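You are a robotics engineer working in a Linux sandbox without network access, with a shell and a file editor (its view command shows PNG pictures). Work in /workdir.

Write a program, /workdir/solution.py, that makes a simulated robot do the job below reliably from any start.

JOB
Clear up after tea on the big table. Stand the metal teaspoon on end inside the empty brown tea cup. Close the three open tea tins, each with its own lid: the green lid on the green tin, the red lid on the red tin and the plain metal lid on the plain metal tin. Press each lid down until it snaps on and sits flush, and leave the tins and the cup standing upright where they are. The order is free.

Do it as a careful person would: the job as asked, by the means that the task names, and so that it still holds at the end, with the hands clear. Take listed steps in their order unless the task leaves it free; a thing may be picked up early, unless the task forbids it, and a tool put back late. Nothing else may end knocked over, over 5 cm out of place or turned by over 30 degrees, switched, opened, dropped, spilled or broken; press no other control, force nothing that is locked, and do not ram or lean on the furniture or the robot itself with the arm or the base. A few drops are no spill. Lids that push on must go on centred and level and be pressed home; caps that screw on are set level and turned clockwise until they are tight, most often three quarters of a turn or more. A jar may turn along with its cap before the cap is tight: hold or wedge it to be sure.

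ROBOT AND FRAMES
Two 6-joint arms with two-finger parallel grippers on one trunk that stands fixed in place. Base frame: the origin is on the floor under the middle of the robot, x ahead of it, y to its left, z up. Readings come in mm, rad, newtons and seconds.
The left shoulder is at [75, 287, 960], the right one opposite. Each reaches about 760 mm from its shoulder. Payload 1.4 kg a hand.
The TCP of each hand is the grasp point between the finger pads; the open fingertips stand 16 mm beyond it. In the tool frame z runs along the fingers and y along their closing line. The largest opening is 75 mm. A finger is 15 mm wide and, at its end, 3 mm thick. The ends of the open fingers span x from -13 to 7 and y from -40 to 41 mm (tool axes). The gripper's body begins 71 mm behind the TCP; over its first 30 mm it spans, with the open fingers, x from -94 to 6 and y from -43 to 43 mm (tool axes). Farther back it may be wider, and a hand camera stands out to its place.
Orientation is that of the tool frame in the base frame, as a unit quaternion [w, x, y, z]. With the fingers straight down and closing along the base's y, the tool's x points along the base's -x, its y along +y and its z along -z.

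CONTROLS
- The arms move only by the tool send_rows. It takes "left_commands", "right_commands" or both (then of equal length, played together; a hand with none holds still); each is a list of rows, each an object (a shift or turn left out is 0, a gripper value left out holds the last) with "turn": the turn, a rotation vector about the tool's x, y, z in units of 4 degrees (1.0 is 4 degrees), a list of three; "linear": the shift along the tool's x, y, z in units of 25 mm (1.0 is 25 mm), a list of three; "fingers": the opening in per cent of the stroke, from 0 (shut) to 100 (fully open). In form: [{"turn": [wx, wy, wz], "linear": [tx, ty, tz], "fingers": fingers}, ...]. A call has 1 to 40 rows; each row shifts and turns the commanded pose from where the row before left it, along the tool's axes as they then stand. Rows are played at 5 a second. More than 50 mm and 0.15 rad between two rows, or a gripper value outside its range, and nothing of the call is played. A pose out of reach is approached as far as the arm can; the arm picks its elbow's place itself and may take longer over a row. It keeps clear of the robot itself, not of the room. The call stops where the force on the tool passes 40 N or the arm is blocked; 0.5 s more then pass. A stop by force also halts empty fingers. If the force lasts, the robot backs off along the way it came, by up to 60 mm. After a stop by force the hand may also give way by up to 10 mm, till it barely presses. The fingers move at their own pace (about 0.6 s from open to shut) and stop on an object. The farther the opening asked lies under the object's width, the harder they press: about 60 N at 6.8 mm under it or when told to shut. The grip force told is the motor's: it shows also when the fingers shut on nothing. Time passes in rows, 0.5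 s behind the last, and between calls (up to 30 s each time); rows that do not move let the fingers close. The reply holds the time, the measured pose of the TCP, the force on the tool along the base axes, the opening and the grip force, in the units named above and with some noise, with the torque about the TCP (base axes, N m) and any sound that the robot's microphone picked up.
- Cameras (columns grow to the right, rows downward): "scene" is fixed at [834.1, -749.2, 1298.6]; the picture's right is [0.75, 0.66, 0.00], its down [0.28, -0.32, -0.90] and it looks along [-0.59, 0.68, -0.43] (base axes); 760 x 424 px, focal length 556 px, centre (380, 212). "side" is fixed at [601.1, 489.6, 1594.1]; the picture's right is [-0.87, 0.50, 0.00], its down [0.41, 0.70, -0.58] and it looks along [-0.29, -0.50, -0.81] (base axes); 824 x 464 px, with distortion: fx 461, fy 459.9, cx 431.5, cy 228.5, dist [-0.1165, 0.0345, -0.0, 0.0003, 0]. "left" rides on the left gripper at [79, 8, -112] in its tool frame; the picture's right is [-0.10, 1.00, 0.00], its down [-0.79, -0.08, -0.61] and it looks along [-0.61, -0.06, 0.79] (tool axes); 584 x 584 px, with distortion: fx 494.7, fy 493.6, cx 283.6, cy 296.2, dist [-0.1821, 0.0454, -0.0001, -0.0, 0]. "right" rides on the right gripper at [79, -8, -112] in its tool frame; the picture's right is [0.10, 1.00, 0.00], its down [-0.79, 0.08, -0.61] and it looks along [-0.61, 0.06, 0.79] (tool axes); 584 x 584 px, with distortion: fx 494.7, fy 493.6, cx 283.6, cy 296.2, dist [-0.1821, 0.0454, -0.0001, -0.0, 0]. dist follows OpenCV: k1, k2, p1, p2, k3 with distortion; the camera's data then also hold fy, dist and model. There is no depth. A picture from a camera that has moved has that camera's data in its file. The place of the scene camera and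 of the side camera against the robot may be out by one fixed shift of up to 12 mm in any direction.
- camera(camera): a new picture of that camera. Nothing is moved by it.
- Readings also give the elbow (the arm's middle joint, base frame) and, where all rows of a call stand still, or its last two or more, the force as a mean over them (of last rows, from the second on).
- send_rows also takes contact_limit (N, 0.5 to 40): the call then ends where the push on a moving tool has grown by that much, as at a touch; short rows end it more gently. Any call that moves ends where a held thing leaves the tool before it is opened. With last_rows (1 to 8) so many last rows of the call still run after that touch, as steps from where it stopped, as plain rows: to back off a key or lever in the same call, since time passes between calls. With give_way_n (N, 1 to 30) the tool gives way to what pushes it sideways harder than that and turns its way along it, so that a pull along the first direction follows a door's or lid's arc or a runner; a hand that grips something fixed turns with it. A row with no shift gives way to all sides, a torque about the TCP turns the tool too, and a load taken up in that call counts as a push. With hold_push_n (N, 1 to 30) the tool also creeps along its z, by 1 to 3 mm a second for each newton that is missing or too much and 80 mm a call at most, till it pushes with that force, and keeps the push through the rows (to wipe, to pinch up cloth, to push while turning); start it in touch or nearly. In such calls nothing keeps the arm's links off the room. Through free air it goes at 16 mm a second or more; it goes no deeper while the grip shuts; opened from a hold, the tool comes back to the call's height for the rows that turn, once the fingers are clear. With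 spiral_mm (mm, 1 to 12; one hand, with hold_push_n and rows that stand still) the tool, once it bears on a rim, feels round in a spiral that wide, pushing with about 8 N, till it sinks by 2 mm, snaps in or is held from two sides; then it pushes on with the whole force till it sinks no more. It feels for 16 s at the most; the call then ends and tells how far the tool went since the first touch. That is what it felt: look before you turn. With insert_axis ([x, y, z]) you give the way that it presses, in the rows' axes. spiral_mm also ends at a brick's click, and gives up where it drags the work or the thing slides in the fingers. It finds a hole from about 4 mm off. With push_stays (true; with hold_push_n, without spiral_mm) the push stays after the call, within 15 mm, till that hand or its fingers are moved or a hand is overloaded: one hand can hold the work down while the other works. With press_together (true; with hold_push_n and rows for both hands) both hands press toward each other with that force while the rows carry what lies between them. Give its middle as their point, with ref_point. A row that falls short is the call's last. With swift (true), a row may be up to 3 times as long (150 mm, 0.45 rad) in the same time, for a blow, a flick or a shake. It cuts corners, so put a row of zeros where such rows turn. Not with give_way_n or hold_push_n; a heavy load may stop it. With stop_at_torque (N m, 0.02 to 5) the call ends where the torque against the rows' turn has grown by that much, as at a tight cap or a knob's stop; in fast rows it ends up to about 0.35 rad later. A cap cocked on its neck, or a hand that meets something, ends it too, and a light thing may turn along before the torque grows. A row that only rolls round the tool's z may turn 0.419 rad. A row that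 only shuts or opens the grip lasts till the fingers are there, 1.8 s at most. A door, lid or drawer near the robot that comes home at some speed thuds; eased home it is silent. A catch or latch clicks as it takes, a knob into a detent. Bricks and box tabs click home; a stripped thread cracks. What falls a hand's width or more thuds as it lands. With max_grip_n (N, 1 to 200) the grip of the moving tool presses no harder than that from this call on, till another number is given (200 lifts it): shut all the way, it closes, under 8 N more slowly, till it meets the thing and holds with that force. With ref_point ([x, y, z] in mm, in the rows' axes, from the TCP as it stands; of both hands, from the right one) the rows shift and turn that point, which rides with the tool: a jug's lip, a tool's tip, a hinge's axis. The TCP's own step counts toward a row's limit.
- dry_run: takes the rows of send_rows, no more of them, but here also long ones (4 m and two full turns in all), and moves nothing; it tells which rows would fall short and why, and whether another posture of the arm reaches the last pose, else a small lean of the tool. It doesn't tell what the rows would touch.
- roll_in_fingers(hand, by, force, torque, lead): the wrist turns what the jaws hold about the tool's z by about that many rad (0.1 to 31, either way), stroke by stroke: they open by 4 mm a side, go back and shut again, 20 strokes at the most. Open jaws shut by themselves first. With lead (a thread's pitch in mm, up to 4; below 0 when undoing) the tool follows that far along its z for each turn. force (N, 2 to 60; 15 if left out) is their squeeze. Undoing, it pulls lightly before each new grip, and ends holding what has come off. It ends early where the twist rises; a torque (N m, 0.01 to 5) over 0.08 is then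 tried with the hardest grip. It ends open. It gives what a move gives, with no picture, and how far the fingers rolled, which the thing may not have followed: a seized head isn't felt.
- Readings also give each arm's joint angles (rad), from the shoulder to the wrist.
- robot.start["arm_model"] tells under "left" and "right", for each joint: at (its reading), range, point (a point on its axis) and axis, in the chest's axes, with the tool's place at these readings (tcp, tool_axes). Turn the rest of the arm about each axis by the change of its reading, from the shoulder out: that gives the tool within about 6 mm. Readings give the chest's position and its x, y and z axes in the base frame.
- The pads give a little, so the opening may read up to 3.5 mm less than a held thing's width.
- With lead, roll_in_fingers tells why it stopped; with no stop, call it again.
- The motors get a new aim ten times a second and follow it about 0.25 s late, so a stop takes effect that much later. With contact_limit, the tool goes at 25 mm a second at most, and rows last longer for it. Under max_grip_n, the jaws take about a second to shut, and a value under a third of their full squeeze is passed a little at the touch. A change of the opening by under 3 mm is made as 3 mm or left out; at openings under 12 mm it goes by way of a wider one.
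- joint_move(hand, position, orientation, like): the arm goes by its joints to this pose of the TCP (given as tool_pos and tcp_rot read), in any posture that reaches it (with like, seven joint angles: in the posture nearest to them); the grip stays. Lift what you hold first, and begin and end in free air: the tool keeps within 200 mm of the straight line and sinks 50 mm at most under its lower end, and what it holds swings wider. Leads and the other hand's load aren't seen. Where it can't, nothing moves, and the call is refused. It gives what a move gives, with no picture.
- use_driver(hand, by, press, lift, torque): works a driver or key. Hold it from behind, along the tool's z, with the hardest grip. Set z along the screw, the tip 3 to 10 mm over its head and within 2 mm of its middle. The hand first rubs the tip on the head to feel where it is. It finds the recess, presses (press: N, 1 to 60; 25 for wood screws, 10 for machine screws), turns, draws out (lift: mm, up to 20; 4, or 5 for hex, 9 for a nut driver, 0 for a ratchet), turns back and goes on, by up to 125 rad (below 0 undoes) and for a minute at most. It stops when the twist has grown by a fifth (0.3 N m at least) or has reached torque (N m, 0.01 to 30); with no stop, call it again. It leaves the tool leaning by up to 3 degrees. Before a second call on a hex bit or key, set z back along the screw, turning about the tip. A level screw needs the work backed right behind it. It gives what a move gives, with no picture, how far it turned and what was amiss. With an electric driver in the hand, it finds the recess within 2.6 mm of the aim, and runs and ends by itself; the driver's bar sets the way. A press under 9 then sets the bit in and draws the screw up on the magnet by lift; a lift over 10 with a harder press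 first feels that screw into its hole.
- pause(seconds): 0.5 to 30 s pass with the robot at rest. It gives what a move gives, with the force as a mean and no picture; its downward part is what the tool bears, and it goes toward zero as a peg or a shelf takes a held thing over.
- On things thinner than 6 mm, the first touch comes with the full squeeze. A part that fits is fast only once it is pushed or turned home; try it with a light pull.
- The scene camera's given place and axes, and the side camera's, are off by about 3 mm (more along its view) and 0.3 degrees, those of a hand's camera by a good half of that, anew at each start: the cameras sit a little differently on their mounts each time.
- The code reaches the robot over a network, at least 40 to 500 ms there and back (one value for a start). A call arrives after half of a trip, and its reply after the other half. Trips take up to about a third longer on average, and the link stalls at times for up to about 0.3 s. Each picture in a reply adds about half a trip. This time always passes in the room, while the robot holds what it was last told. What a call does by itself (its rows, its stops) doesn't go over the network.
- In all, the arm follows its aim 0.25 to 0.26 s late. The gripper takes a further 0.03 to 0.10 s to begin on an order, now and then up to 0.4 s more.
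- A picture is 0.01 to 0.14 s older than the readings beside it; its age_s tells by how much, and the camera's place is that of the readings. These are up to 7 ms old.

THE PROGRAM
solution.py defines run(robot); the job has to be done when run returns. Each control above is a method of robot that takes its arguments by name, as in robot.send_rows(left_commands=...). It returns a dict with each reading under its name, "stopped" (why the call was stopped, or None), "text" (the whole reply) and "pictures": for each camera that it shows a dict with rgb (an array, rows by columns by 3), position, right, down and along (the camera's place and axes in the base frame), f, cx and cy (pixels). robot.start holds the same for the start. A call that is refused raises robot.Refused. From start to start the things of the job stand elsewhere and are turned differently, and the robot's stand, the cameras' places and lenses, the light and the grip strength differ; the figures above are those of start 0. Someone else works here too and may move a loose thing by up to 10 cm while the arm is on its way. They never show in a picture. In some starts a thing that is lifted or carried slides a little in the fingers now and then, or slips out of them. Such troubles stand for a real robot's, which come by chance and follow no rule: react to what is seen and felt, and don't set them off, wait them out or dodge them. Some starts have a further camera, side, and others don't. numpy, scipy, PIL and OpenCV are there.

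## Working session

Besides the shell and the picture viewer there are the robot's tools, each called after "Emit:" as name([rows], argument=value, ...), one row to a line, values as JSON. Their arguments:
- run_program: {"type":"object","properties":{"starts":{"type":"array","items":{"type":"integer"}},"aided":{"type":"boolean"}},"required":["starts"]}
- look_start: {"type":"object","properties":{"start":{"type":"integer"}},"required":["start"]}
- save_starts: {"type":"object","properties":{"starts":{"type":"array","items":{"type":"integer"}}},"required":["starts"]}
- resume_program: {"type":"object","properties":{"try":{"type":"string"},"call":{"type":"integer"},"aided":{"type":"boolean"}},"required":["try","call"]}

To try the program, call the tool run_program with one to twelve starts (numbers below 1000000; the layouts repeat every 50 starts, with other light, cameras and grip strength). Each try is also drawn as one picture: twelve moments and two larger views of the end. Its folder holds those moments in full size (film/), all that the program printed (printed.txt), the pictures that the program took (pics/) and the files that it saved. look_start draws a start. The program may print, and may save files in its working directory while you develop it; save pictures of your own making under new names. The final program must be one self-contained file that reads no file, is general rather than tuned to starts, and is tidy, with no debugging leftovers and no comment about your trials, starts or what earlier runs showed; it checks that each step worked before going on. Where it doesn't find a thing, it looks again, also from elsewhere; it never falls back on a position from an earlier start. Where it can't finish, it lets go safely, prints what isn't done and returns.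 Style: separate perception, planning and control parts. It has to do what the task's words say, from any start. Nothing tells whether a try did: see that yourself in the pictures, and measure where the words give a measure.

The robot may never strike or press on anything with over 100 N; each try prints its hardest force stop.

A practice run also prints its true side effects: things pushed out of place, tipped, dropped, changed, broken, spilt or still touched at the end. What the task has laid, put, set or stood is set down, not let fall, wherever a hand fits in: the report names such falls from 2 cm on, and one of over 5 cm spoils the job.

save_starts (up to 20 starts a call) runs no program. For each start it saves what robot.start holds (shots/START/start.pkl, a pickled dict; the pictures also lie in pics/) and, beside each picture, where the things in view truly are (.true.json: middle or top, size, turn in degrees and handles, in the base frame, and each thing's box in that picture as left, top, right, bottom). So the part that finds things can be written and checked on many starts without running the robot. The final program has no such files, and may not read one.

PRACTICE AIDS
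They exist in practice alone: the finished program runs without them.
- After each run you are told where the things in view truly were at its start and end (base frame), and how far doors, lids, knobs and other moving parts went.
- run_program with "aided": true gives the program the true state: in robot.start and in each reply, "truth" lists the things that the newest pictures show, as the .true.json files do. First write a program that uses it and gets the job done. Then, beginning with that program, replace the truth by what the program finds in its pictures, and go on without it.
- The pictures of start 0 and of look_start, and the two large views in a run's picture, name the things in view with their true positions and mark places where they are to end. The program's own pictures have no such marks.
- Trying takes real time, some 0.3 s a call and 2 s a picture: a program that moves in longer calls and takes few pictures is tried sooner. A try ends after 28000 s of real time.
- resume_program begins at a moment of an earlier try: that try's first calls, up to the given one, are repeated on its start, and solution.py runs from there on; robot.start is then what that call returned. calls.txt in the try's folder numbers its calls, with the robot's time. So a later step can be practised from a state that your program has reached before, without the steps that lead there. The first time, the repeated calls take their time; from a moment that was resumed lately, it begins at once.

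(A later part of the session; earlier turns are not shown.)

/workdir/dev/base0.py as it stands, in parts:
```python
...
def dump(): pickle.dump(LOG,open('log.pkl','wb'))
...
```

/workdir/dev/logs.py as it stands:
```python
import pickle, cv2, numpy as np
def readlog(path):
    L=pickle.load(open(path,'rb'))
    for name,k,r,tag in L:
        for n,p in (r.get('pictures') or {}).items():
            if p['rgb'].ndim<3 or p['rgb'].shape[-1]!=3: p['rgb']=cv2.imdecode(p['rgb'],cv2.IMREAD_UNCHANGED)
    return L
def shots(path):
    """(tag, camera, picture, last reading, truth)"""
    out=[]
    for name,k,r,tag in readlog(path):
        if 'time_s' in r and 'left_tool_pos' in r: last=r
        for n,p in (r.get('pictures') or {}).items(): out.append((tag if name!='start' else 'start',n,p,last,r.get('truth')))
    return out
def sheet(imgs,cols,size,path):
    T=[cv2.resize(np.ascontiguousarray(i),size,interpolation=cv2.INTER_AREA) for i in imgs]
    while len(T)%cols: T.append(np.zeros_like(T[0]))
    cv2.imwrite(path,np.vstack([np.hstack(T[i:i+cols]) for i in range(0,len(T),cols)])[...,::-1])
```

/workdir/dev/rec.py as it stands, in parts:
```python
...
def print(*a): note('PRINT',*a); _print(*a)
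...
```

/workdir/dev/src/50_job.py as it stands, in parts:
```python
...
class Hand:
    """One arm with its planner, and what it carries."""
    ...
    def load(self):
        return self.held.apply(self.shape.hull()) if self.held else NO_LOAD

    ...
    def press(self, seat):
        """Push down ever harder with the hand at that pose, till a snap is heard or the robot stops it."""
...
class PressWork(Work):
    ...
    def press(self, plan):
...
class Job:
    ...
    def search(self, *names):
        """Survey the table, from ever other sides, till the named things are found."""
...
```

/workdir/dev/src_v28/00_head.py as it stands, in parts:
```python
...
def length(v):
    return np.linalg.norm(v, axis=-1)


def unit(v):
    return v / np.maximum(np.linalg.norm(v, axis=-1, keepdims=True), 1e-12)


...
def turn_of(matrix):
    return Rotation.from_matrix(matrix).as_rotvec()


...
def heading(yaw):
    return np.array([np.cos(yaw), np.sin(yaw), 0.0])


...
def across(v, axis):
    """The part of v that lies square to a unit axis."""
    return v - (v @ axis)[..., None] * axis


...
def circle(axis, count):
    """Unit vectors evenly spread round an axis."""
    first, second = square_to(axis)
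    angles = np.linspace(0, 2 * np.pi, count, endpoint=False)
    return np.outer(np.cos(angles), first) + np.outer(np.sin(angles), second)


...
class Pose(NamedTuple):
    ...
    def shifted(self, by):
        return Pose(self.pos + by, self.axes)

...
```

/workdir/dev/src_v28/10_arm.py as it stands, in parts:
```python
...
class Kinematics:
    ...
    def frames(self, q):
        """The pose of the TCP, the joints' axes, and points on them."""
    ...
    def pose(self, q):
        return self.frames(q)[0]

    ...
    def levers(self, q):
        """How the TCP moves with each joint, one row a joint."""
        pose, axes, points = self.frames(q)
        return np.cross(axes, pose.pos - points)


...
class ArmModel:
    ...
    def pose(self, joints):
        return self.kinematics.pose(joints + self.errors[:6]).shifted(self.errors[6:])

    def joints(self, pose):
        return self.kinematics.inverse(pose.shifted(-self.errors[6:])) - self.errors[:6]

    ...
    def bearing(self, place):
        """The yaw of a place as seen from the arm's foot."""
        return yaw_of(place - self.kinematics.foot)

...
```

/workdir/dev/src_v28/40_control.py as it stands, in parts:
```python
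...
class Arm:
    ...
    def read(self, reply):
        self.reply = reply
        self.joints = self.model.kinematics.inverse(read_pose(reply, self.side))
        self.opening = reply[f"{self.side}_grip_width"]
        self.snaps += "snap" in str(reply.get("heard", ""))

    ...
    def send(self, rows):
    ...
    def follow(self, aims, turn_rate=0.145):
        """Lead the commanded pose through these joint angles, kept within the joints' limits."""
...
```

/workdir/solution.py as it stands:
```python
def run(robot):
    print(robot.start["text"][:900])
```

Emit:
resume_program(try="032_start146", call=131, aided=true)

```text
start 146: the program ran to its end; ended at 208 s after 0 calls; force stops 0; side effects: covered tin/cap is still touched; picture: runs/034_start146/film.png
truly, at the start (base frame, mm): tea caddy middle [560.0, -148.0, 794.0], turned -78.0 degrees; tea caddy middle [546.0, 135.0, 794.0], turned 15.0 degrees; tea tin middle [585.0, 26.0, 805.0], turned 27.0 degrees; teaspoon middle [435.0, 13.0, 747.0], turned -41.0 degrees; brown tea cup middle [546.0, 350.0, 779.0], turned -17.0 degrees; tea caddy lid middle [450.0, 140.0, 754.0], turned 90.0 degrees; tea caddy lid middle [450.0, -240.0, 754.0], turned 90.0 degrees; tea tin lid middle [440.0, -120.0, 754.0], turned 90.0 degrees
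truly, at the end (base frame, mm): tea caddy middle [559.0, -148.0, 794.0], turned -75.0 degrees; tea caddy middle [546.0, 139.0, 794.0], turned 9.0 degrees; tea tin middle [597.0, 21.0, 811.0], turned 25.0 degrees; teaspoon middle [435.0, 13.0, 747.0], turned -41.0 degrees; brown tea cup middle [546.0, 350.0, 779.0], turned -17.0 degrees; tea tin lid middle [606.0, 17.0, 867.0], turned 106.0 degrees; tea caddy lid middle [546.0, 139.0, 839.0], turned 81.0 degrees; green tea cup middle [700.0, -60.0, 779.0], turned 90.0 degrees; tea caddy lid middle [559.0, -148.0, 839.0], turned 88.0 degrees; sesame mortar middle [730.0, 90.0, 772.0], turned 90.0 degrees; pestle middle [730.0, 196.0, 753.0], turned 91.0 degrees; coffee mill crank middle [740.0, 253.0, 907.0], turned to -0.0 degrees (shut 0.0, open 360.0); coffee bean cup middle [850.0, 210.0, 770.0], turned 90.0 degrees; takoyaki griddle middle [750.0, -270.0, 775.0], turned -90.0 degrees; coffee mill middle [740.0, 310.0, 808.0], turned -90.0 degrees; coffee mill drawer middle [730.0, 310.0, 765.0], slid to -0.0 (shut 0.0, open 70.0)
truly, parts that move: coffee mill crank turns from 0 (shut) to 360 (open) degrees: -0 at the start, -0 to -0 on the way, -0 at the end; coffee mill drawer slides from 0 (shut) to 70 (open) mm: -0 at the start, -0 to -0 on the way, -0 at the end; pickle press screw turns from 0 (shut) to 2160 (open) degrees: 0 at the start, 0 to 0 on the way, 0 at the end; pickle press spindle slides from 0 (shut) to 121 (open) mm: 0 at the start, 0 to 0 on the way, 0 at the end; pickle press plate slides from 0 (shut) to 25 (open) mm: -0 at the start, -0 to -0 on the way, -0 at the end; takoyaki griddle switch turns from 0 (shut) to 20 (open) degrees: 0 at the start, 0 to 0 on the way, 0 at the end; toaster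 browning dial turns from 0 (shut) to 250 (open) degrees: 100 at the start, 100 to 100 on the way, 100 at the end
time_s: 208.0
left_tool_pos: [611.1, 13.4, 874.6]
left_tcp_rot: [0.364, 0.219, 0.9, -0.098]
left_force: [-2.0, 0.9, 3.0]
left_moment: [-0.07, 0.0, 0.02]
left_grip_width: 70.1
left_grip_force: 54.4
left_joint angles: [0.473, 0.951, 0.0, 1.004, 0.414, 1.55, 0.002]
left_elbow: [268.9, 192.9, 1113.0]
right_tool_pos: [255.9, -446.6, 1000.6]
right_tcp_rot: [0.026, 0.02, 0.999, -0.016]
right_force: [1.2, 0.0, 0.7]
right_moment: [-0.03, 0.0, 0.0]
right_grip_width: 75.0
right_grip_force: 0.1
right_joint angles: [-0.553, -0.016, 0.0, 1.752, 1.344, 1.571, -0.515]
right_elbow: [73.0, -308.0, 1224.0]
left joints allow a turn about the tool's z of: [2.094, -2.094]
chest position: [-0.1, -0.1, 959.9]
chest axes: [[1.0, 0.0, 0.0001], [0.0, 1.0, 0.0], [-0.0001, 0.0, 1.0]]
stops so far: 1
stopped in row 3 (left hand): the arm was blocked; the commanded pose is now the measured one
```

```bash
cd /workdir && cat > dev/t70.py <<'EOF'
import re,glob,numpy as np
np.set_printoptions(precision=1,suppress=True,linewidth=220)
rows=[]
for f in sorted(glob.glob('runs/*/notes.txt')):
    run=int(f.split('/')[1][:3])
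    if run<18: continue
    seq=[];lid=None;side=None;tin=None;blk=''
    for l in open(f):
        m=re.search(r'plan (\w+) (lid|tin) (\w+) ([-\d.]+) \(([-\d.]+), ([-\d.]+)',l)
        if m: lid,side,pitch=m[1]+m[2],m[3],float(m[6]); seq=[];blk=''
        m=re.search(r'\] tin [-\d.]+ \(array\(\[([^\]]+)\]',l)
        if m: tin=np.array([float(x) for x in m[1].split(',')])
        m=re.search(r'press (\d+) \[([^\]]+)\]',l)
        if m: seq.append([int(m[1])]+[float(x) for x in m[2].split()])
        if '!!' in l and seq and 'None snap' not in l: blk+=l[l.index('!!')+3:][:60].strip()
        m=re.search(r'closed (\w+)',l)
        if m and seq:
            foot=np.array([60,300 if side=='left' else -300]); d=tin[:2]-foot; r=np.linalg.norm(d); d/=r
            s=np.array(seq); ah=s[:,1:3]@d; asd=s[:,1:3]@[-d[1],d[0]]
            rows.append((r,f.split('/')[1],lid,pitch,m[1],s[-1,0],ah,asd,blk))
print(len(rows))
rows.sort(key=lambda r:-r[0])
for r in rows[:45]: print(f'{r[0]:.0f}',r[1],r[2],f'{r[3]:.0f}',r[4],r[5],r[6],r[8])
print()
for r in rows[45:]:
    if r[8] or r[4]!='True' or np.abs(r[6]).max()>6 or np.abs(r[7]).max()>6: print(f'{r[0]:.0f}',r[1],r[2],f'{r[3]:.0f}',r[4],r[5],r[6],r[7],r[8])
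import collections
print(collections.Counter((r[2],r[5]) for r in rows if r[4]=='True').most_common())
EOF
python dev/t70.py
```

```text
189
590 033_start146 metallid 35 True 19.0 [-1.9  0.3  0.2  1.   1.5  6.3] 
588 031_start46 metallid 35 True 16.0 [-1.4 -0.5 -0.4 -0.9 -1.4] 
587 029_start83 redlid 30 True 16.0 [-3.4 -2.2 -2.6 -2.8 -3.3] 
584 029_start84 redlid 30 True 22.0 [-2.7 -1.3 -1.8 -1.9 -2.1 -2.3 -3.4] 
580 025_start8 metallid 30 True 25.0 [-1.6 -1.3 -1.  -1.  -1.1 -1.4 -1.4 -3.4] 
578 023_start58 metallid 30 True 19.0 [-1.1  0.4  0.  -0.2 -0.2 -0.7] 
570 019_start12 metallid 30 True 22.0 [-1.6 -0.9 -0.8 -0.8 -1.2 -1.4 -2.2] 
570 025_start66 metallid 30 True 13.0 [-1.6 -0.4 -0.7 -1.4] 
569 025_start61 redlid 30 True 10.0 [-3.  -2.5 -2.8] 
567 029_start335 metallid 30 True 13.0 [-0.4 -0.5 -0.7 -1.5] 
567 019_start12 greenlid 30 True 13.0 [-4.5 -3.2 -3.7 -4.3] 
567 025_start65 metallid 30 True 22.0 [-2.2 -0.9 -0.9 -1.3 -1.1 -1.1 -1.6] 
566 033_start219 redlid 30 True 10.0 [-3.6 -2.4 -2.5] 
565 019_start23 redlid 40 True 16.0 [-4.5 -2.5 -1.3 -0.2  0.3] 
564 029_start85 metallid 30 True 19.0 [-0.6 -0.1 -0.7 -0.8 -1.7 -2.2] 
564 025_start66 redlid 30 True 13.0 [-3.1 -1.9 -2.3 -2.9] 
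563 029_start285 metallid 30 True 16.0 [-0.5 -0.4 -0.8 -2.1 -2.4] 
562 031_start135 metallid 30 True 19.0 [-0.1 -0.1 -0.3 -0.6 -0.8 -1.3] 
560 033_start219 metallid 30 True 16.0 [-3.1 -1.3 -2.2 -2.5 -3. ] 
556 028_start185 greenlid 30 True 13.0 [-1.8 -1.4 -1.4 -1.4] 
553 029_start335 greenlid 30 True 13.0 [-2.1 -1.3 -1.9 -2.2] 
553 025_start12 metallid 30 True 22.0 [-1.7 -1.  -0.7 -1.1 -1.2 -1.2 -1.5] 
553 024_start12 metallid 30 True 22.0 [-4.  -1.7 -2.  -1.9 -2.  -2.3 -2.4] 
551 023_start56 metallid 30 True 19.0 [-2.2 -0.5 -1.1 -1.3 -1.9 -2.1] 
550 023_start62 metallid 30 True 16.0 [-3.2 -1.3 -1.9 -2.7 -3.1] 
549 028_start235 greenlid 30 True 16.0 [-1.7 -1.3 -1.6 -1.8 -2. ] 
549 029_start285 greenlid 30 True 25.0 [-1.4 -0.9 -1.1 -1.3 -1.5 -1.7 -2.  -3.6] 
548 029_start85 greenlid 30 True 16.0 [-1.6 -0.6 -1.  -1.2 -2. ] 
548 028_start85 greenlid 30 True 16.0 [-2.  -1.3 -1.3 -1.4 -2.3] 
548 028_start135 greenlid 30 True 22.0 [-2.4 -1.6 -1.9 -2.3 -2.9 -3.2 -3.7] 
547 031_start135 greenlid 30 True 25.0 [-1.2 -0.9 -1.2 -1.5 -1.6 -1.7 -1.8 -3.9] 
546 028_start185 redlid 35 True 19.0 [-5.1 -3.6 -4.  -4.6 -4.9 -5.6] 
545 024_start12 greenlid 30 True 10.0 [-3.6 -3.  -3.9] 
545 019_start24 metallid 30 True 16.0 [-0.4  0.1 -0.3 -0.2 -1. ] 
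545 023_start71 metallid 30 True 22.0 [-2.3 -1.9 -2.  -2.1 -2.2 -2.2 -2. ] 
545 025_start71 metallid 30 True 22.0 [-2.9 -2.  -2.1 -2.6 -2.6 -3.2 -3.6] 
545 029_start335 redlid 30 True 16.0 [-1.1 -0.6 -0.9 -1.5 -1.9] 
545 025_start12 greenlid 30 True 10.0 [-3.7 -3.2 -4. ] 
544 024_start71 metallid 30 True 22.0 [-1.2 -0.6 -0.7 -0.9 -1.2 -1.   0.2] 
544 029_start85 redlid 30 True 22.0 [-2.  -1.1 -1.4 -1.6 -1.9 -2.3 -3.2] 
543 028_start235 redlid 35 True 16.0 [-3.7 -1.6 -2.5 -2.6 -3.2] 
543 028_start85 redlid 35 True 22.0 [-3.1 -2.1 -1.9 -2.  -2.1 -2.3 -2.3] 
542 023_start62 greenlid 30 True 16.0 [-3.6 -2.8 -2.9 -3.2 -3.8] 
542 029_start285 redlid 30 True 10.0 [-2.6 -2.2 -3.4] 
542 019_start26 redlid 30 True 13.0 [-2.9 -2.1 -2.1 -2.9] 

535 022_start51 metaltin 30 metal 13.0 [-0.  -0.2 -0.3 -0.7] [0.7 0.1 1.  0.4] 
534 022_start51 redtin 30 red 25.0 [-1.  -1.2 -0.9 -0.9 -1.1 -1.1 -1.1 -4.3] [-1.1 -2.2 -1.9 -1.7 -2.6 -3.5 -2.9 -3.4] 
490 022_start51 greentin 30 green 19.0 [-0.4 -0.6 -0.5 -0.8 -0.7 -1.7] [-0.7 -0.5  0.2 -0.5 -0.7 -1.1] 
479 022_start55 redtin 30 red 16.0 [ 0.1  0.2 -0.2 -0.4 -0.9] [-0.  -0.4 -0.5 -0.7 -1.5] 
470 022_start59 metaltin 30 metal 13.0 [ 0.6  0.1 -0.  -0.8] [-0.7  0.  -0.2 -1.2] 
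448 022_start59 redtin 30 red 10.0 [-0.1 -0.5 -1.3] [-0.4 -0.8 -0.8] 
435 022_start55 metaltin 30 metal 19.0 [0.7 0.5 0.5 0.6 0.3 5.2] [ 0.3 -0.7  0.3 -0.7 -0.3  0.3] 
416 022_start59 greentin 30 green 16.0 [-0.8 -0.7 -1.  -1.  -2. ] [ 0.2 -0.9 -1.   0.4 -0.7] 
406 022_start55 greentin 30 green 19.0 [1.9 1.8 1.9 1.8 1.4 0.7] [-0.4 -0.4 -0.9 -1.  -0.7 -1. ] 
[(('metallid', np.float64(19.0)), 17), (('greenlid', np.float64(16.0)), 16), (('metallid', np.float64(16.0)), 15), (('redlid', np.float64(16.0)), 15), (('redlid', np.float64(22.0)), 15), (('metallid', np.float64(22.0)), 15), (('greenlid', np.float64(13.0)), 14), (('redlid', np.float64(19.0)), 14), (('greenlid', np.float64(19.0)), 12), (('greenlid', np.float64(22.0)), 9), (('redlid', np.float64(13.0)), 7), (('redlid', np.float64(10.0)), 5), (('metallid', np.float64(10.0)), 5), (('metallid', np.float64(13.0)), 4), (('greenlid', np.float64(10.0)), 4), (('greenlid', np.float64(25.0)), 2), (('metaltin', np.float64(13.0)), 2), (('greentin', np.float64(19.0)), 2), (('metallid', np.float64(25.0)), 1), (('redtin', np.float64(25.0)), 1), (('redlid', np.float64(7.0)), 1), (('redtin', np.float64(16.0)), 1), (('redtin', np.float64(10.0)), 1), (('metaltin', np.float64(19.0)), 1), (('greentin', np.float64(16.0)), 1)]
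```

```bash
cd /workdir && cat > dev/replay.py <<'EOF'
import sys,glob,types,numpy as np
sys.path.insert(0,'dev')
from logs import readlog
np.set_printoptions(precision=1,suppress=True,linewidth=220,legacy='1.25')
class End(Exception): pass
class Fake:
    class Refused(Exception): pass
    def __init__(s,path,stop=None):
        s.L=readlog(path); s.start=s.L[0][2]; s.i=0; s.stop=stop or len(s.L)
    def __getattr__(s,name):
        def call(**k):
            s.i+=1
            if s.i>=s.stop or s.L[s.i][0]!=name: raise End(s.i)
            return s.L[s.i][2]
        return call
def module(src='dev/src',note=None):
    m=types.ModuleType('m'); sys.modules['m']=m
    text=open(src).read() if src.endswith('.py') else ''.join(open(f).read() for f in sorted(glob.glob(src+'/*.py')))
    text=text.split('\nimport pickle as _pk')[0]
    exec(compile(text,'sol','exec'),m.__dict__); m.note=note or (lambda *a:None)
    return m
EOF
cat > dev/t71.py <<'EOF'
from replay import *
run=sys.argv[1]; m=module(run+'/solution.py'); R=Fake(run+'/log.pkl',int(sys.argv[2]))
old=m.Arm.bear
def bear(s,pose,force):
    try: old(s,pose,force)
    finally:
        r=s.reply; d=m.heading(s.model.bearing(pose.pos)); lev=s.model.kinematics.levers(s.joints)
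        print(R.i,force,'q',np.degrees(s.joints),'pull mrad',(s.aim-s.joints)*1e3,'dev',np.array([(s.pose.pos-pose.pos)@d,(s.pose.pos-pose.pos)[2]]),'F',np.array([np.array(r[s.side+'_force'])@d,r[s.side+'_force'][2]]),'M %.2f'%(np.array(r[s.side+'_moment'])@np.cross(m.UP,d)),r.get('heard'))
m.Arm.bear=bear
try: m.Job(R).do()
except End as e: print('end',e)
EOF
python dev/t71.py runs/033_start146 131
```

```text
48 4 q [19.2 43.6 62.3 44.6  9.8 12.5] pull mrad [ -2.4  17.4  -1.7  22.7 -13.6   2.9] dev [-2.3 -8.5] F [-4.1  0.1] M -0.07 None
49 7 q [19.1 43.6 62.7 43.9  9.4 12.6] pull mrad [ -1.   46.   20.6  12.8 -11.4   1.4] dev [-1.5 -9.9] F [-3.3  7.1] M 0.19 None
50 10 q [19.  43.7 62.9 43.7  9.1 12.6] pull mrad [  1.1  66.4  32.8  14.9 -10.8   2.3] dev [ -1.7 -10.9] F [-1.5 10.3] M 0.22 None
51 13 q [19.  43.7 62.9 43.7  8.8 12.5] pull mrad [  1.8  85.2  47.   16.5 -10.2   4.1] dev [ -1.7 -11.6] F [-0.5 15.2] M 0.22 None
52 16 q [19.1 43.7 63.3 43.3  8.9 12.5] pull mrad [  0.6 105.9  54.1  25.7 -15.8   3.7] dev [ -1.9 -12.6] F [-3.2 17.8] M 0.26 None
53 19 q [19.1 43.6 63.6 42.9  8.8 12.5] pull mrad [ -0.6 127.6  61.5  32.3 -18.6   4.4] dev [ -2.5 -13.6] F [-1.4 20.5] M 0.27 snap
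54 1.0 q [19.  43.6 62.9 43.6  8.9 12.6] pull mrad [ 1.2 14.3  4.3 -7.5  6.2  0.7] dev [ -1.1 -10.3] F [-5.8  0.1] M -0.07 None
55 1.0 q [19.1 43.5 62.9 43.8  9.  12.5] pull mrad [ 0.  12.7 -3.3 -0.8  4.7  1.8] dev [-2.  -9.7] F [-0.1  0.1] M -0.05 None
85 4 q [-18.   34.5  80.7  26.4   1.8  -0.2] pull mrad [ 1.1 16.8 -8.4 31.4 -0.1 -1.9] dev [ -4.  -10.4] F [-4.1  0.5] M -0.11 None
86 7 q [-17.9  35.1  80.7  25.9   1.9  -0.2] pull mrad [-0.6 42.  20.3 12.9 -2.8 -2.8] dev [ -3.6 -14.6] F [-3.1  7.8] M 0.10 None
87 10 q [-18.1  35.1  81.2  24.8   1.7  -0.2] pull mrad [ 2.4 67.4 30.7 24.3 -0.9 -0.7] dev [ -2.4 -15.6] F [-1.8 12.2] M 0.21 None
88 13 q [-18.   35.3  81.4  24.2   1.7  -0.3] pull mrad [ 1.4 84.  42.7 37.4 -1.8  0.4] dev [ -1.3 -17. ] F [-8.3 14.1] M 0.09 None
89 16 q [-18.   35.4  81.7  23.8   1.8  -0.3] pull mrad [  0.8 104.3  52.   45.4  -5.4   1. ] dev [ -1.8 -18.5] F [-5.3 19.4] M 0.25 snap
90 1.0 q [-17.8  35.1  81.4  24.1   2.2  -0.3] pull mrad [-2.2 17.8 -4.5  7.  -5.5 -1.8] dev [ -0.5 -15.1] F [-5.  1.] M -0.14 None
91 1.0 q [-17.8  35.2  81.1  24.5   2.3  -0.3] pull mrad [-2.  11.4 -5.   9.6 -5.8 -1.2] dev [ -0.8 -14.8] F [-5.7  0.2] M -0.14 None
122 4 q [-27.5  55.9  37.1  51.2   0.4   0.1] pull mrad [  2.7  30.4 -29.9  48.3   0.8   0.8] dev [ -1.8 -11.8] F [-3.3  1.2] M -0.03 None
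123 7 q [-27.5  56.   37.6  50.    0.6   0.1] pull mrad [ 2.4 54.1 14.9 30.  -3.7  1.1] dev [  0.3 -13.7] F [4.8 8.1] M 0.12 None
124 10 q [-27.4  56.   37.9  49.8   0.6   0.2] pull mrad [ 1.9 76.1 30.4 32.5 -2.5  0.1] dev [  0.2 -15. ] F [ 2.3 12.8] M 0.20 None
125 13 q [-27.5  55.6  39.2  48.3   0.5   0.1] pull mrad [  2.5 106.3  24.1  59.4  -1.5   2. ] dev [  1.  -16.1] F [-7.3 13.8] M 0.03 None
126 16 q [-27.5  55.7  39.2  48.    0.4   0.1] pull mrad [  2.5 126.2  40.4  64.9   0.4   1.3] dev [  1.5 -17.1] F [-4.8 17.1] M 0.16 None
127 19 q [-27.5  56.4  38.5  47.3   0.    0.1] pull mrad [  3.1 136.5  69.   80.2   5.8   1.1] dev [  6.3 -18.1] F [-5.8 18.5] M 0.16 snap
128 1.0 q [-27.4  56.2  37.8  47.7   0.2  -0. ] pull mrad [ 1.6 10.   4.  36.9  5.5  3.6] dev [  7.8 -12.8] F [6.9 2.1] M -0.13 None
129 1.0 q [-27.4  56.3  37.5  48.4   0.2  -0. ] pull mrad [ 1.1  6.5 -7.1 43.   5.4  3.6] dev [  6.2 -12.9] F [-1.9 -0.5] M -0.16 None
end 131
```

```bash
cd /workdir && cat > dev/t72.py <<'EOF'
from replay import *
import pickle
from multiprocessing import Pool
def one(run):
    m=module(run+'/solution.py'); R=Fake(run+'/log.pkl'); out=[]
    old=m.Arm.bear; n=[0]
    def bear(s,pose,force):
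        old(s,pose,force)
        r=s.reply; k=s.model.kinematics; p,ax,pts=k.frames(s.joints)
        tau=-(k.levers(s.joints)@np.array(r[s.side+'_force'])+ax@np.array(r[s.side+'_moment'])*1e3)
        d=m.heading(s.model.bearing(pose.pos))
        out.append((run,R.i,force,s.joints.copy(),s.aim-s.joints,tau,(s.pose.pos-pose.pos)@d,(s.pose.pos-pose.pos)[2],np.array(r[s.side+'_force'])@d,r[s.side+'_force'][2],k.levers(s.joints)@(-force*m.UP)))
    m.Arm.bear=bear
    def stop(s): raise End()
    m.Job.stand_spoon=stop
    import builtins; m.print=lambda *a:None
    try: m.Job(R).do()
    except End as e: pass
    return out
if __name__=='__main__':
    runs=[r[:-8] for r in sorted(glob.glob('runs/*/log.pkl')) if int(r[5:8])>=29]
    print(len(runs))
    with Pool(4) as P: res=P.map(one,runs)
    pickle.dump(sum(res,[]),open('/tmp/press.pkl','wb'))
EOF
nproc; time OMP_NUM_THREADS=1 python dev/t72.py
```

```text
2
14
real	2m39.882s
user	5m12.108s
sys	0m3.565s
```

```bash
cd /workdir && cat > dev/t73.py <<'EOF'
import pickle,numpy as np,cv2
D=pickle.load(open('/tmp/press.pkl','rb'))
pull=np.array([d[4] for d in D])*1e3; tau=np.array([d[5] for d in D])/1e3; want=np.array([d[10] for d in D])/1e3
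far=np.array([d[0].endswith('033_start146') and d[1]>120 for d in D])
img=np.full((520,1500,3),255,np.uint8)
for k,j in enumerate((1,2,3)):
    A=np.c_[pull[:,j],np.ones(len(D))]; c=np.linalg.lstsq(A,tau[:,j],rcond=None)[0]
    print(j,'K',c[0]*1e3,'off',c[1],'res',np.std(A@c-tau[:,j]))
    x0,x1=pull[:,j].min(),pull[:,j].max(); y0,y1=tau[:,j].min(),tau[:,j].max()
    for x,y,f in zip(pull[:,j],tau[:,j],far):
        cv2.circle(img,(int(k*500+20+(x-x0)/(x1-x0)*460),int(490-(y-y0)/(y1-y0)*460)),4 if f else 2,(0,0,255) if f else (0,0,0),-1)
    cv2.putText(img,f'j{j} pull {x0:.0f}..{x1:.0f} tau {y0:.1f}..{y1:.1f}',(k*500+20,20),0,0.6,(255,0,0),1)
cv2.imwrite('/tmp/a.png',img)
np.set_printoptions(precision=2,suppress=True)
for d,f in zip(D,far):
    if f: print(d[1],d[2],d[4][1:4]*1e3,d[5][1:4]/1e3,d[10][1:4]/1e3)
EOF
python dev/t73.py
```

```text
1 K 88.781909074408 off -0.8459997528301813 res 0.9951175827753522
2 K 85.50264906177296 off -0.2939678197429478 res 1.1983457834531888
3 K 9.821811391637135 off -0.23016574408938048 res 0.9129900810543363
122 4 [ 30.35 -29.86  48.26] [ 0.44 -0.31 -0.57] [2.3  1.43 0.42]
123 7 [54.09 14.93 30.04] [4.98 3.92 1.8 ] [4.04 2.51 0.75]
124 10 [76.07 30.4  32.49] [7.4  4.94 1.68] [5.77 3.59 1.07]
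125 13 [106.25  24.13  59.38] [ 7.29  3.19 -0.12] [7.52 4.69 1.42]
126 16 [126.24  40.39  64.87] [9.3  4.86 0.67] [9.26 5.77 1.75]
127 19 [136.47  69.04  80.17] [10.1   5.18  0.66] [11.09  6.91  2.14]
128 1.0 [ 9.98  4.01 36.88] [1.96 2.51 1.86] [0.59 0.37 0.11]
129 1.0 [ 6.5  -7.07 43.02] [-0.3  -0.48 -0.32] [0.58 0.36 0.11]
```

View /tmp/a.png

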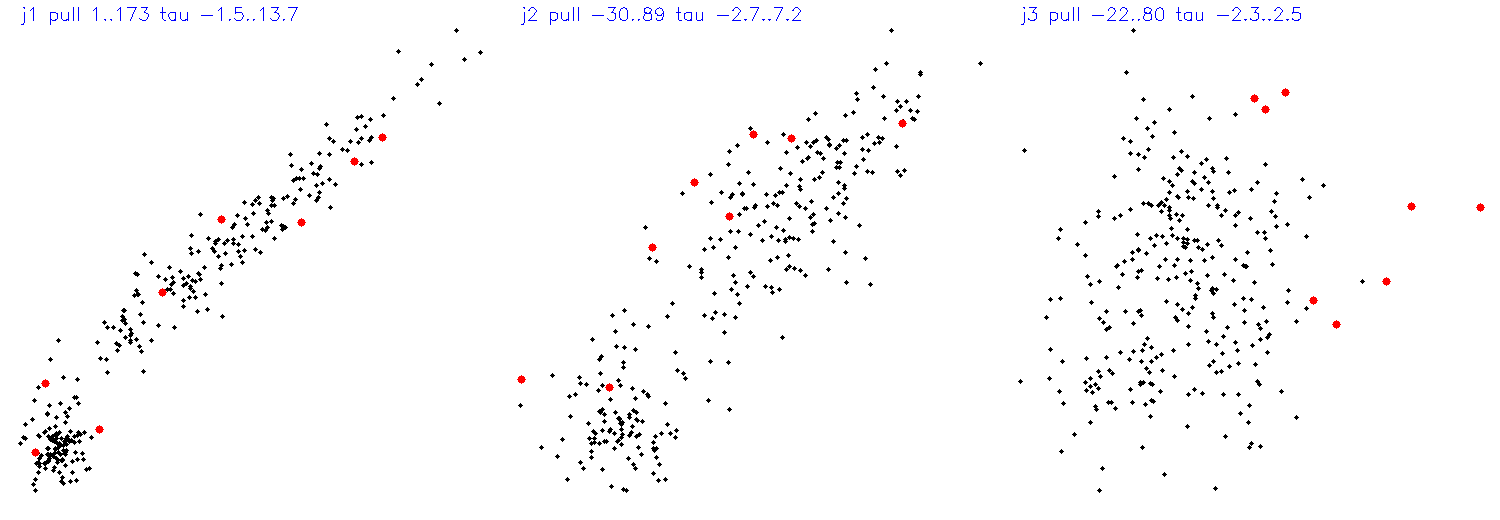

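```bash
cd /workdir && cat > dev/t74.py <<'EOF'
import pickle,numpy as np
np.set_printoptions(precision=2,suppress=True,linewidth=200)
D=pickle.load(open('/tmp/press.pkl','rb'))
pull=np.array([d[4] for d in D])*1e3; tau=np.array([d[5] for d in D])/1e3; want=np.array([d[10] for d in D])/1e3
F=np.array([d[2] for d in D]); Fh=np.array([d[8] for d in D]); Fv=np.array([d[9] for d in D]); q=np.degrees([d[3] for d in D]); dev=np.array([d[6] for d in D])
pitch=180-q[:,1:4].sum(1)
for f in sorted(set(F)):
    s=F==f
    print(f,s.sum(),'pull',pull[s,1:4].mean(0),'tau',tau[s,1:4].mean(0),'want',want[s,1:4].mean(0),'Fh %.1f +-%.1f Fv %.1f dev %.1f pitch %.1f'%(Fh[s].mean(),Fh[s].std(),Fv[s].mean(),dev[s].mean(),pitch[s].mean()))
res=tau[:,1:4]-pull[:,1:4]*[0.08,0.08,0.04]
print(np.corrcoef(res.T))
s=F>=13
for lo,hi in((20,27),(27,30),(30,33),(33,45)):
    t=s&(pitch>=lo)&(pitch<hi); print(lo,hi,t.sum(),pull[t,1:4].mean(0),tau[t,1:4].mean(0),want[t,1:4].mean(0),Fh[t].mean(),Fv[t].mean())
EOF
python dev/t74.py; grep -ln "stiff\|STIFF" dev/*.py | head
```

```text
1.0 84 pull [13.78 -1.63  0.34] tau [ 0.12 -0.81 -0.77] want [0.5  0.32 0.08] Fh -4.0 +-3.4 Fv 1.0 dev -1.1 pitch 29.6
4.0 42 pull [16.49 -6.53 26.81] tau [-0.25 -1.15 -0.94] want [2.   1.28 0.31] Fh -4.5 +-2.8 Fv 0.3 dev -2.2 pitch 28.9
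7.0 42 pull [41.28 25.51  7.51] tau [3.93 2.5  0.63] want [3.51 2.24 0.55] Fh 0.2 +-3.0 Fv 7.8 dev -1.6 pitch 29.1
10.0 42 pull [64.83 35.2  10.67] tau [5.48 3.05 0.4 ] want [5.01 3.2  0.79] Fh -2.0 +-2.9 Fv 11.5 dev -1.9 pitch 29.2
13.0 40 pull [85.2  44.03 17.01] tau [6.88 3.57 0.27] want [6.49 4.16 1.03] Fh -3.7 +-2.7 Fv 14.7 dev -2.1 pitch 29.3
16.0 35 pull [104.82  53.06  24.01] tau [8.38 4.41 0.38] want [7.96 5.12 1.28] Fh -4.2 +-2.5 Fv 18.0 dev -2.3 pitch 29.5
19.0 21 pull [123.27  63.38  29.12] tau [9.64 4.83 0.23] want [9.39 6.02 1.47] Fh -6.0 +-1.8 Fv 20.9 dev -2.1 pitch 28.8
22.0 10 pull [144.21  71.2   29.36] tau [11.55  5.84  0.3 ] want [10.99  6.86  1.51] Fh -6.3 +-1.3 Fv 24.3 dev -2.8 pitch 26.6
25.0 2 pull [170.23  71.96  37.75] tau [12.79  5.93 -0.17] want [13.12  7.76  1.52] Fh -8.6 +-1.1 Fv 25.8 dev -3.7 pitch 24.8
[[1.   0.56 0.88]
 [0.56 1.   0.53]
 [0.88 0.53 1.  ]]
20 27 45 [111.96  56.68  18.35] [8.91 4.43 0.12] [8.62 5.23 1.06] -4.976445495676093 18.333333333333332
27 30 20 [100.96  51.44  22.4 ] [7.92 4.24 0.35] [7.58 5.02 1.25] -4.0080042701415595 17.97
30 33 27 [100.31  52.07  21.8 ] [8.06 4.29 0.41] [7.6  5.   1.34] -3.982173722214258 17.681481481481484
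33 45 16 [105.12  51.22  39.94] [8.43 4.3  0.5 ] [7.95 5.34 1.65] -5.633621834946398 18.06875
dev/final_v26.py
dev/final_v27.py
dev/final_v28.py
```

```bash
cd /workdir && grep -rn "STIFFNESS *=" dev/src_v*/ runs/*/solution.py | awk -F: '{print $1": "$3}' | sed 's/_start[0-9]*//' | uniq | awk '!s[$0]++' | head -40; grep -l "blocked" runs/*/notes.txt runs/*/printed.txt 2>/dev/null | head -20
```

```text
dev/src_v1/40_control.py:     STIFFNESS = np.array([80.0, 80.0, 80.0, 60.0, 10.0, 10.0]) * 1e3
dev/src_v14/40_control.py:     STIFFNESS = np.array([80.0, 80.0, 80.0, 60.0, 10.0, 10.0]) * 1e3
dev/src_v23/40_control.py:     STIFFNESS = np.array([80.0, 80.0, 80.0, 60.0, 10.0, 10.0]) * 1e3
dev/src_v25/40_control.py:     STIFFNESS = np.array([80.0, 80.0, 80.0, 60.0, 10.0, 10.0]) * 1e3
dev/src_v25b/40_control.py:     STIFFNESS = np.array([80.0, 80.0, 80.0, 60.0, 10.0, 10.0]) * 1e3
dev/src_v26/40_control.py:     STIFFNESS = np.array([80.0, 80.0, 80.0, 60.0, 10.0, 10.0]) * 1e3
dev/src_v27/40_control.py:     STIFFNESS = np.array([80.0, 80.0, 80.0, 60.0, 10.0, 10.0]) * 1e3
dev/src_v28/40_control.py:     STIFFNESS = np.array([80.0, 80.0, 80.0, 60.0, 10.0, 10.0]) * 1e3
runs/010/solution.py:     STIFFNESS = np.array([80.0, 80.0, 80.0, 60.0, 10.0, 10.0]) * 1e3
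runs/011/solution.py:     STIFFNESS = np.array([80.0, 80.0, 80.0, 60.0, 10.0, 10.0]) * 1e3
runs/012/solution.py:     STIFFNESS = np.array([80.0, 80.0, 80.0, 60.0, 10.0, 10.0]) * 1e3
runs/013/solution.py:     STIFFNESS = np.array([80.0, 80.0, 80.0, 60.0, 10.0, 10.0]) * 1e3
runs/014/solution.py:     STIFFNESS = np.array([80.0, 80.0, 80.0, 60.0, 10.0, 10.0]) * 1e3
runs/015/solution.py:     STIFFNESS = np.array([80.0, 80.0, 80.0, 60.0, 10.0, 10.0]) * 1e3
runs/016/solution.py:     STIFFNESS = np.array([80.0, 80.0, 80.0, 60.0, 10.0, 10.0]) * 1e3
runs/017/solution.py:     STIFFNESS = np.array([80.0, 80.0, 80.0, 60.0, 10.0, 10.0]) * 1e3
runs/018/solution.py:     STIFFNESS = np.array([80.0, 80.0, 80.0, 60.0, 10.0, 10.0]) * 1e3
runs/019/solution.py:     STIFFNESS = np.array([80.0, 80.0, 80.0, 60.0, 10.0, 10.0]) * 1e3
runs/020/solution.py:     STIFFNESS = np.array([80.0, 80.0, 80.0, 60.0, 10.0, 10.0]) * 1e3
runs/021/solution.py:     STIFFNESS = np.array([80.0, 80.0, 80.0, 60.0, 10.0, 10.0]) * 1e3
runs/022/solution.py:     STIFFNESS = np.array([80.0, 80.0, 80.0, 60.0, 10.0, 10.0]) * 1e3
runs/023/solution.py:     STIFFNESS = np.array([80.0, 80.0, 80.0, 60.0, 10.0, 10.0]) * 1e3
runs/024/solution.py:     STIFFNESS = np.array([80.0, 80.0, 80.0, 60.0, 10.0, 10.0]) * 1e3
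runs/025/solution.py:     STIFFNESS = np.array([80.0, 80.0, 80.0, 60.0, 10.0, 10.0]) * 1e3
runs/026/solution.py:     STIFFNESS = np.array([80.0, 80.0, 80.0, 60.0, 10.0, 10.0]) * 1e3
runs/027/solution.py:     STIFFNESS = np.array([80.0, 80.0, 80.0, 60.0, 10.0, 10.0]) * 1e3
runs/028/solution.py:     STIFFNESS = np.array([80.0, 80.0, 80.0, 60.0, 10.0, 10.0]) * 1e3
runs/029/solution.py:     STIFFNESS = np.array([80.0, 80.0, 80.0, 60.0, 10.0, 10.0]) * 1e3
runs/030/solution.py:     STIFFNESS = np.array([80.0, 80.0, 80.0, 60.0, 10.0, 10.0]) * 1e3
runs/031/solution.py:     STIFFNESS = np.array([80.0, 80.0, 80.0, 60.0, 10.0, 10.0]) * 1e3
runs/032/solution.py:     STIFFNESS = np.array([80.0, 80.0, 80.0, 60.0, 10.0, 10.0]) * 1e3
runs/033/solution.py:     STIFFNESS = np.array([80.0, 80.0, 80.0, 60.0, 10.0, 10.0]) * 1e3
runs/015_start13/notes.txt
runs/008_start0/printed.txt
runs/034_start146/printed.txt
```

```bash
cd /workdir && cat > dev/mkexp.py <<'EOF'
# usage: mkexp.py run first_press_call body.py  -> solution.py that resumes just before that press
from replay import *
run,n,body=sys.argv[1],int(sys.argv[2]),sys.argv[3]
m=module(run+'/solution.py'); R=Fake(run+'/log.pkl')
class Got(Exception): pass
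old=m.Hand.press
def press(s,seat):
    if R.i>=n: raise Got(s,seat)
    old(s,seat)
m.Hand.press=press; m.print=lambda *a:None
try: m.Job(R).do()
except Got as g: h,seat=g.args
print('resume at',R.i)
a=h.arm; import pickle,base64
st={k:v for k,v in R.start.items() if k in('arm_model','chest position',a.side+'_tool_pos',a.side+'_tcp_rot',a.side+'_grip_width')}
st['pictures']={a.side:{k:v for k,v in R.start['pictures'][a.side].items() if k!='rgb'}}
blob=base64.b64encode(pickle.dumps(dict(start=st,side=a.side,aim=a.aim,errors=a.model.errors,seat=tuple(seat)))).decode()
src=''.join(open(f).read() for f in sorted(glob.glob('dev/src/*.py')))
open('solution.py','w').write(src+f'''
import pickle,base64
np.set_printoptions(precision=1,suppress=True,linewidth=220,legacy='1.25')
def note(*a): pass
def run(robot):
    S=pickle.loads(base64.b64decode("{blob}"))
    class P:
        start=S['start']; Refused=robot.Refused
        def __getattr__(s,n): return getattr(robot,n)
    arm=Arm(P(),S['side']); arm.read(robot.start); arm.aim=S['aim']; arm.model.errors=S['errors']
    body(robot,arm,Pose(*S['seat']))
'''+open(body).read())
EOF
cat > dev/b1.py <<'EOF'
def body(robot,arm,seat):
    d=heading(arm.model.bearing(seat.pos))
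    def show(tag):
        arm.send([Arm.REST]*4); r=arm.reply; s=arm.side
        t=robot.camera(camera='scene').get('truth') or []
        tin=[x for x in t if x.get('name')=='tea tin']
        print(tag,'q',np.degrees(arm.joints[1:4]),'pull',(arm.aim-arm.joints)[1:4]*1e3,'dev',np.array([(arm.pose.pos-seat.pos)@d,(arm.pose.pos-seat.pos)[2]]),'F',np.array([np.array(r[s+'_force'])@d,r[s+'_force'][2]]),'M %.2f'%(np.array(r[s+'_moment'])@np.cross(UP,d)),arm.snaps,tin and tin[0].get('middle'))
    for k4 in (15,10,25):
        Arm.STIFFNESS=np.array([80,80,80,k4,10,10])*1e3
        try:
            for f in (4,10,16,22,28):
                arm.bear(seat,f); show(f'K{k4} f{f}')
        except Setback as e: print(e)
        for _ in range(2): arm.bear(seat,1.0)
        show('rest')
EOF
python dev/mkexp.py runs/033_start146 110 dev/b1.py; python - <<'EOF'
import sys; sys.path.insert(0,'/workdir/dev')
from logs import readlog
L=readlog('/workdir/runs/033_start146/log.pkl'); print(L[0][2]['truth'][:2] if isinstance(L[0][2]['truth'],list) else L[0][2]['truth'])
EOF
```

```text
resume at 121
[{'name': 'tea caddy', 'centre': [560.0, -148.0, 794.0], 'size': [72.0, 72.0, 109.0], 'yaw': -78.0, 'tilt': 0, 'foot_top_z': [740.0, 849.0]}, {'name': 'tea caddy', 'centre': [546.0, 135.0, 794.0], 'size': [72.0, 72.0, 109.0], 'yaw': 15.0, 'tilt': 0, 'foot_top_z': [740.0, 849.0]}]
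```

```bash
cd /workdir && sed -i "s/tin and tin\[0\].get('middle')/tin and (tin[0]['centre'],tin[0]['tilt'])/" dev/b1.py && python dev/mkexp.py runs/033_start146 110 dev/b1.py; sed -n 119,124p runs/033_start146/calls.txt
```

```text
resume at 121
119 187.8 s send_rows
120 188.8 s send_rows
121 189.7 s send_rows
122 192.1 s send_rows
123 193.3 s send_rows
124 194.5 s send_rows
```

Emit:
resume_program(try="033_start146", call=121, aided=true)

```text
start 146: the program ran to its end; ended at 236 s after 42 calls; force stops 0; side effects: covered tin/cap is still touched; picture: runs/035_start146/film.png
truly, at the start (base frame, mm): tea caddy middle [560.0, -148.0, 794.0], turned -78.0 degrees; tea caddy middle [546.0, 135.0, 794.0], turned 15.0 degrees; tea tin middle [585.0, 26.0, 805.0], turned 27.0 degrees; teaspoon middle [435.0, 13.0, 747.0], turned -41.0 degrees; brown tea cup middle [546.0, 350.0, 779.0], turned -17.0 degrees; tea caddy lid middle [450.0, 140.0, 754.0], turned 90.0 degrees; tea caddy lid middle [450.0, -240.0, 754.0], turned 90.0 degrees; tea tin lid middle [440.0, -120.0, 754.0], turned 90.0 degrees
truly, at the end (base frame, mm): tea caddy middle [561.0, -148.0, 794.0], turned -71.0 degrees; tea caddy middle [547.0, 138.0, 794.0], turned 8.0 degrees; tea tin middle [584.0, 27.0, 806.0], turned 25.0 degrees; teaspoon middle [435.0, 13.0, 747.0], turned -41.0 degrees; brown tea cup middle [546.0, 350.0, 779.0], turned -17.0 degrees; tea tin lid middle [585.0, 26.0, 862.0], turned 107.0 degrees; tea caddy lid middle [547.0, 138.0, 839.0], turned 82.0 degrees; green tea cup middle [700.0, -60.0, 779.0], turned 90.0 degrees; tea caddy lid middle [561.0, -148.0, 839.0], turned 89.0 degrees; sesame mortar middle [730.0, 90.0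, 772.0], turned 90.0 degrees; pestle middle [730.0, 196.0, 753.0], turned 91.0 degrees; coffee mill crank middle [740.0, 253.0, 907.0], turned to -0.0 degrees (shut 0.0, open 360.0); coffee mill middle [740.0, 310.0, 808.0], turned -90.0 degrees; coffee mill drawer middle [730.0, 310.0, 765.0], slid to -0.0 (shut 0.0, open 70.0); coffee bean cup middle [850.0, 210.0, 770.0], turned 90.0 degrees; takoyaki griddle middle [750.0, -270.0, 775.0], turned -90.0 degrees
truly, parts that move: coffee mill crank turns from 0 (shut) to 360 (open) degrees: -0 at the start, -0 to -0 on the way, -0 at the end; coffee mill drawer slides from 0 (shut) to 70 (open) mm: -0 at the start, -0 to -0 on the way, -0 at the end; pickle press screw turns from 0 (shut) to 2160 (open) degrees: 0 at the start, 0 to 0 on the way, 0 at the end; pickle press spindle slides from 0 (shut) to 121 (open) mm: 0 at the start, 0 to 0 on the way, 0 at the end; pickle press plate slides from 0 (shut) to 25 (open) mm: -0 at the start, -0 to -0 on the way, -0 at the end; takoyaki griddle switch turns from 0 (shut) to 20 (open) degrees: 0 at the start, 0 to 0 on the way, 0 at the end; toaster browning dial turns from 0 (shut) to 250 (open) degrees: 100 at the start, 100 to 100 on the way, 100 at the end
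K15 f4 q [55.8 37.1 51.8] pull [ 32.5 -30.   58.1] dev [ -4.2 -11.9] F [0.5 1.8] M 0.00 0 ([583.0, 27.0, 806.0], 1)
K15 f10 q [56.3 36.9 51.3] pull [70.1 40.8 66.3] dev [ -2.1 -14.9] F [ 3.3 10.1] M 0.18 0 ([583.0, 27.0, 805.0], 0)
K15 f16 q [56.1 37.9 50.4] pull [118.2  59.4 113.5] dev [ -2.6 -17.6] F [-4.1 15.2] M -0.01 0 ([583.0, 27.0, 805.0], 0)
stopped in row 5 (left hand): the arm was blocked; the commanded pose is now the measured one
rest q [55.7 38.3 49.4] pull [ 17.  -16.9  25.9] dev [ -0.1 -14.2] F [-3.   1.6] M -0.09 1 ([585.0, 26.0, 806.0], 0)
K10 f4 q [56.1 37.6 50.2] pull [31.4  9.2 49. ] dev [ -0.4 -15.1] F [7.  6.9] M 0.17 1 ([585.0, 26.0, 805.0], 0)
K10 f10 q [56.4 37.4 50.7] pull [ 70.   42.9 100.1] dev [ -1.9 -17.6] F [-5.6  9.1] M -0.07 1 ([585.0, 26.0, 805.0], 0)
stopped in row 9 (left hand): the arm was blocked; the commanded pose is now the measured one
rest q [55.7 38.1 50. ] pull [ 16.2 -12.   18.8] dev [ -1.3 -14.3] F [-7.4  0.9] M -0.14 1 ([583.0, 27.0, 806.0], 0)
K25 f4 q [55.6 38.4 49.8] pull [39.4 -5.  29.9] dev [ -1.6 -15. ] F [-3.7  3.1] M -0.06 1 ([583.0, 27.0, 806.0], 0)
K25 f10 q [55.8 38.6 49.6] pull [80.9 21.8 54.9] dev [ -1.9 -16.8] F [ 2.1 11.8] M 0.06 1 ([583.0, 27.0, 805.0], 0)
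K25 f16 q [55.9 38.8 49.4] pull [123.4  50.1  77.8] dev [ -2.2 -18.8] F [-1.2 18.1] M 0.12 1 ([583.0, 27.0, 805.0], 0)
K25 f22 q [55.4 40.7 48. ] pull [175.4  49.9 120.5] dev [ -4.3 -23.5] F [-4.7 23.6] M 0.04 1 ([583.0, 27.0, 806.0], 0)
stopped in row 5 (left hand): the arm was blocked; the commanded pose is now the measured one
rest q [56.5 37.  50.2] pull [3.5 9.9 6.3] dev [  1.4 -15.1] F [-0.6  3.3] M -0.07 1 ([584.0, 27.0, 806.0], 1)
```

```bash
cd /workdir && cat > dev/b2.py <<'EOF'
def body(robot,arm,seat):
    d=heading(arm.model.bearing(seat.pos))
    K=np.array([80,80,80,10,10,10])*1e3
    def bear(pose,force,budget,least):
        joints = arm.model.joints(pose.shifted((arm.pose.pos - pose.pos)[2] * UP))
        levers=arm.model.kinematics.levers(joints); axes=arm.model.kinematics.frames(joints)[1]
        ahead=unit(across(pose.axes[:,2],UP))
        for lean in np.arange(least,0.5,0.01):
            stretch=levers@(force*(lean*ahead-UP))/K
            if length(stretch@axes)<budget: break
        arm.follow([joints+stretch],turn_rate=0.03)
        return lean
    def show(tag):
        arm.send([Arm.REST]*3); r=arm.reply; s=arm.side
        t=robot.camera(camera='scene').get('truth') or []
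        tin=[x for x in t if x.get('name')=='tea tin']
        err=length(turn_of(arm.model.pose(arm.aim).axes@arm.pose.axes.T))
        print(tag,'pitch %.1f'%(180-np.degrees(arm.joints[1:4]).sum()),'pull',(arm.aim-arm.joints)[1:4]*1e3,'err %.3f'%err,'dev',np.array([(arm.pose.pos-seat.pos)@d,(arm.pose.pos-seat.pos)[2]]),'F',np.array([np.array(r[s+'_force'])@d,r[s+'_force'][2]]),arm.snaps,tin and (tin[0]['centre'],tin[0]['tilt']))
    for budget,least,forces in ((0.31,0.12,(4,7,10,13,16,19,22,25,28,31)),(1,0.12,(4,10,16,17,18,19,20,21))):
        try:
            for f in forces:
                lean=bear(seat,f,budget,least); show(f'B{budget} f{f} lean {lean:.2f}')
                if (arm.pose.pos-seat.pos)@d>8: break
        except Setback as e: print(e)
        for _ in range(2): bear(seat,1.0,1,0)
        show('rest')
EOF
python dev/mkexp.py runs/033_start146 110 dev/b2.py
```

```text
resume at 121
```

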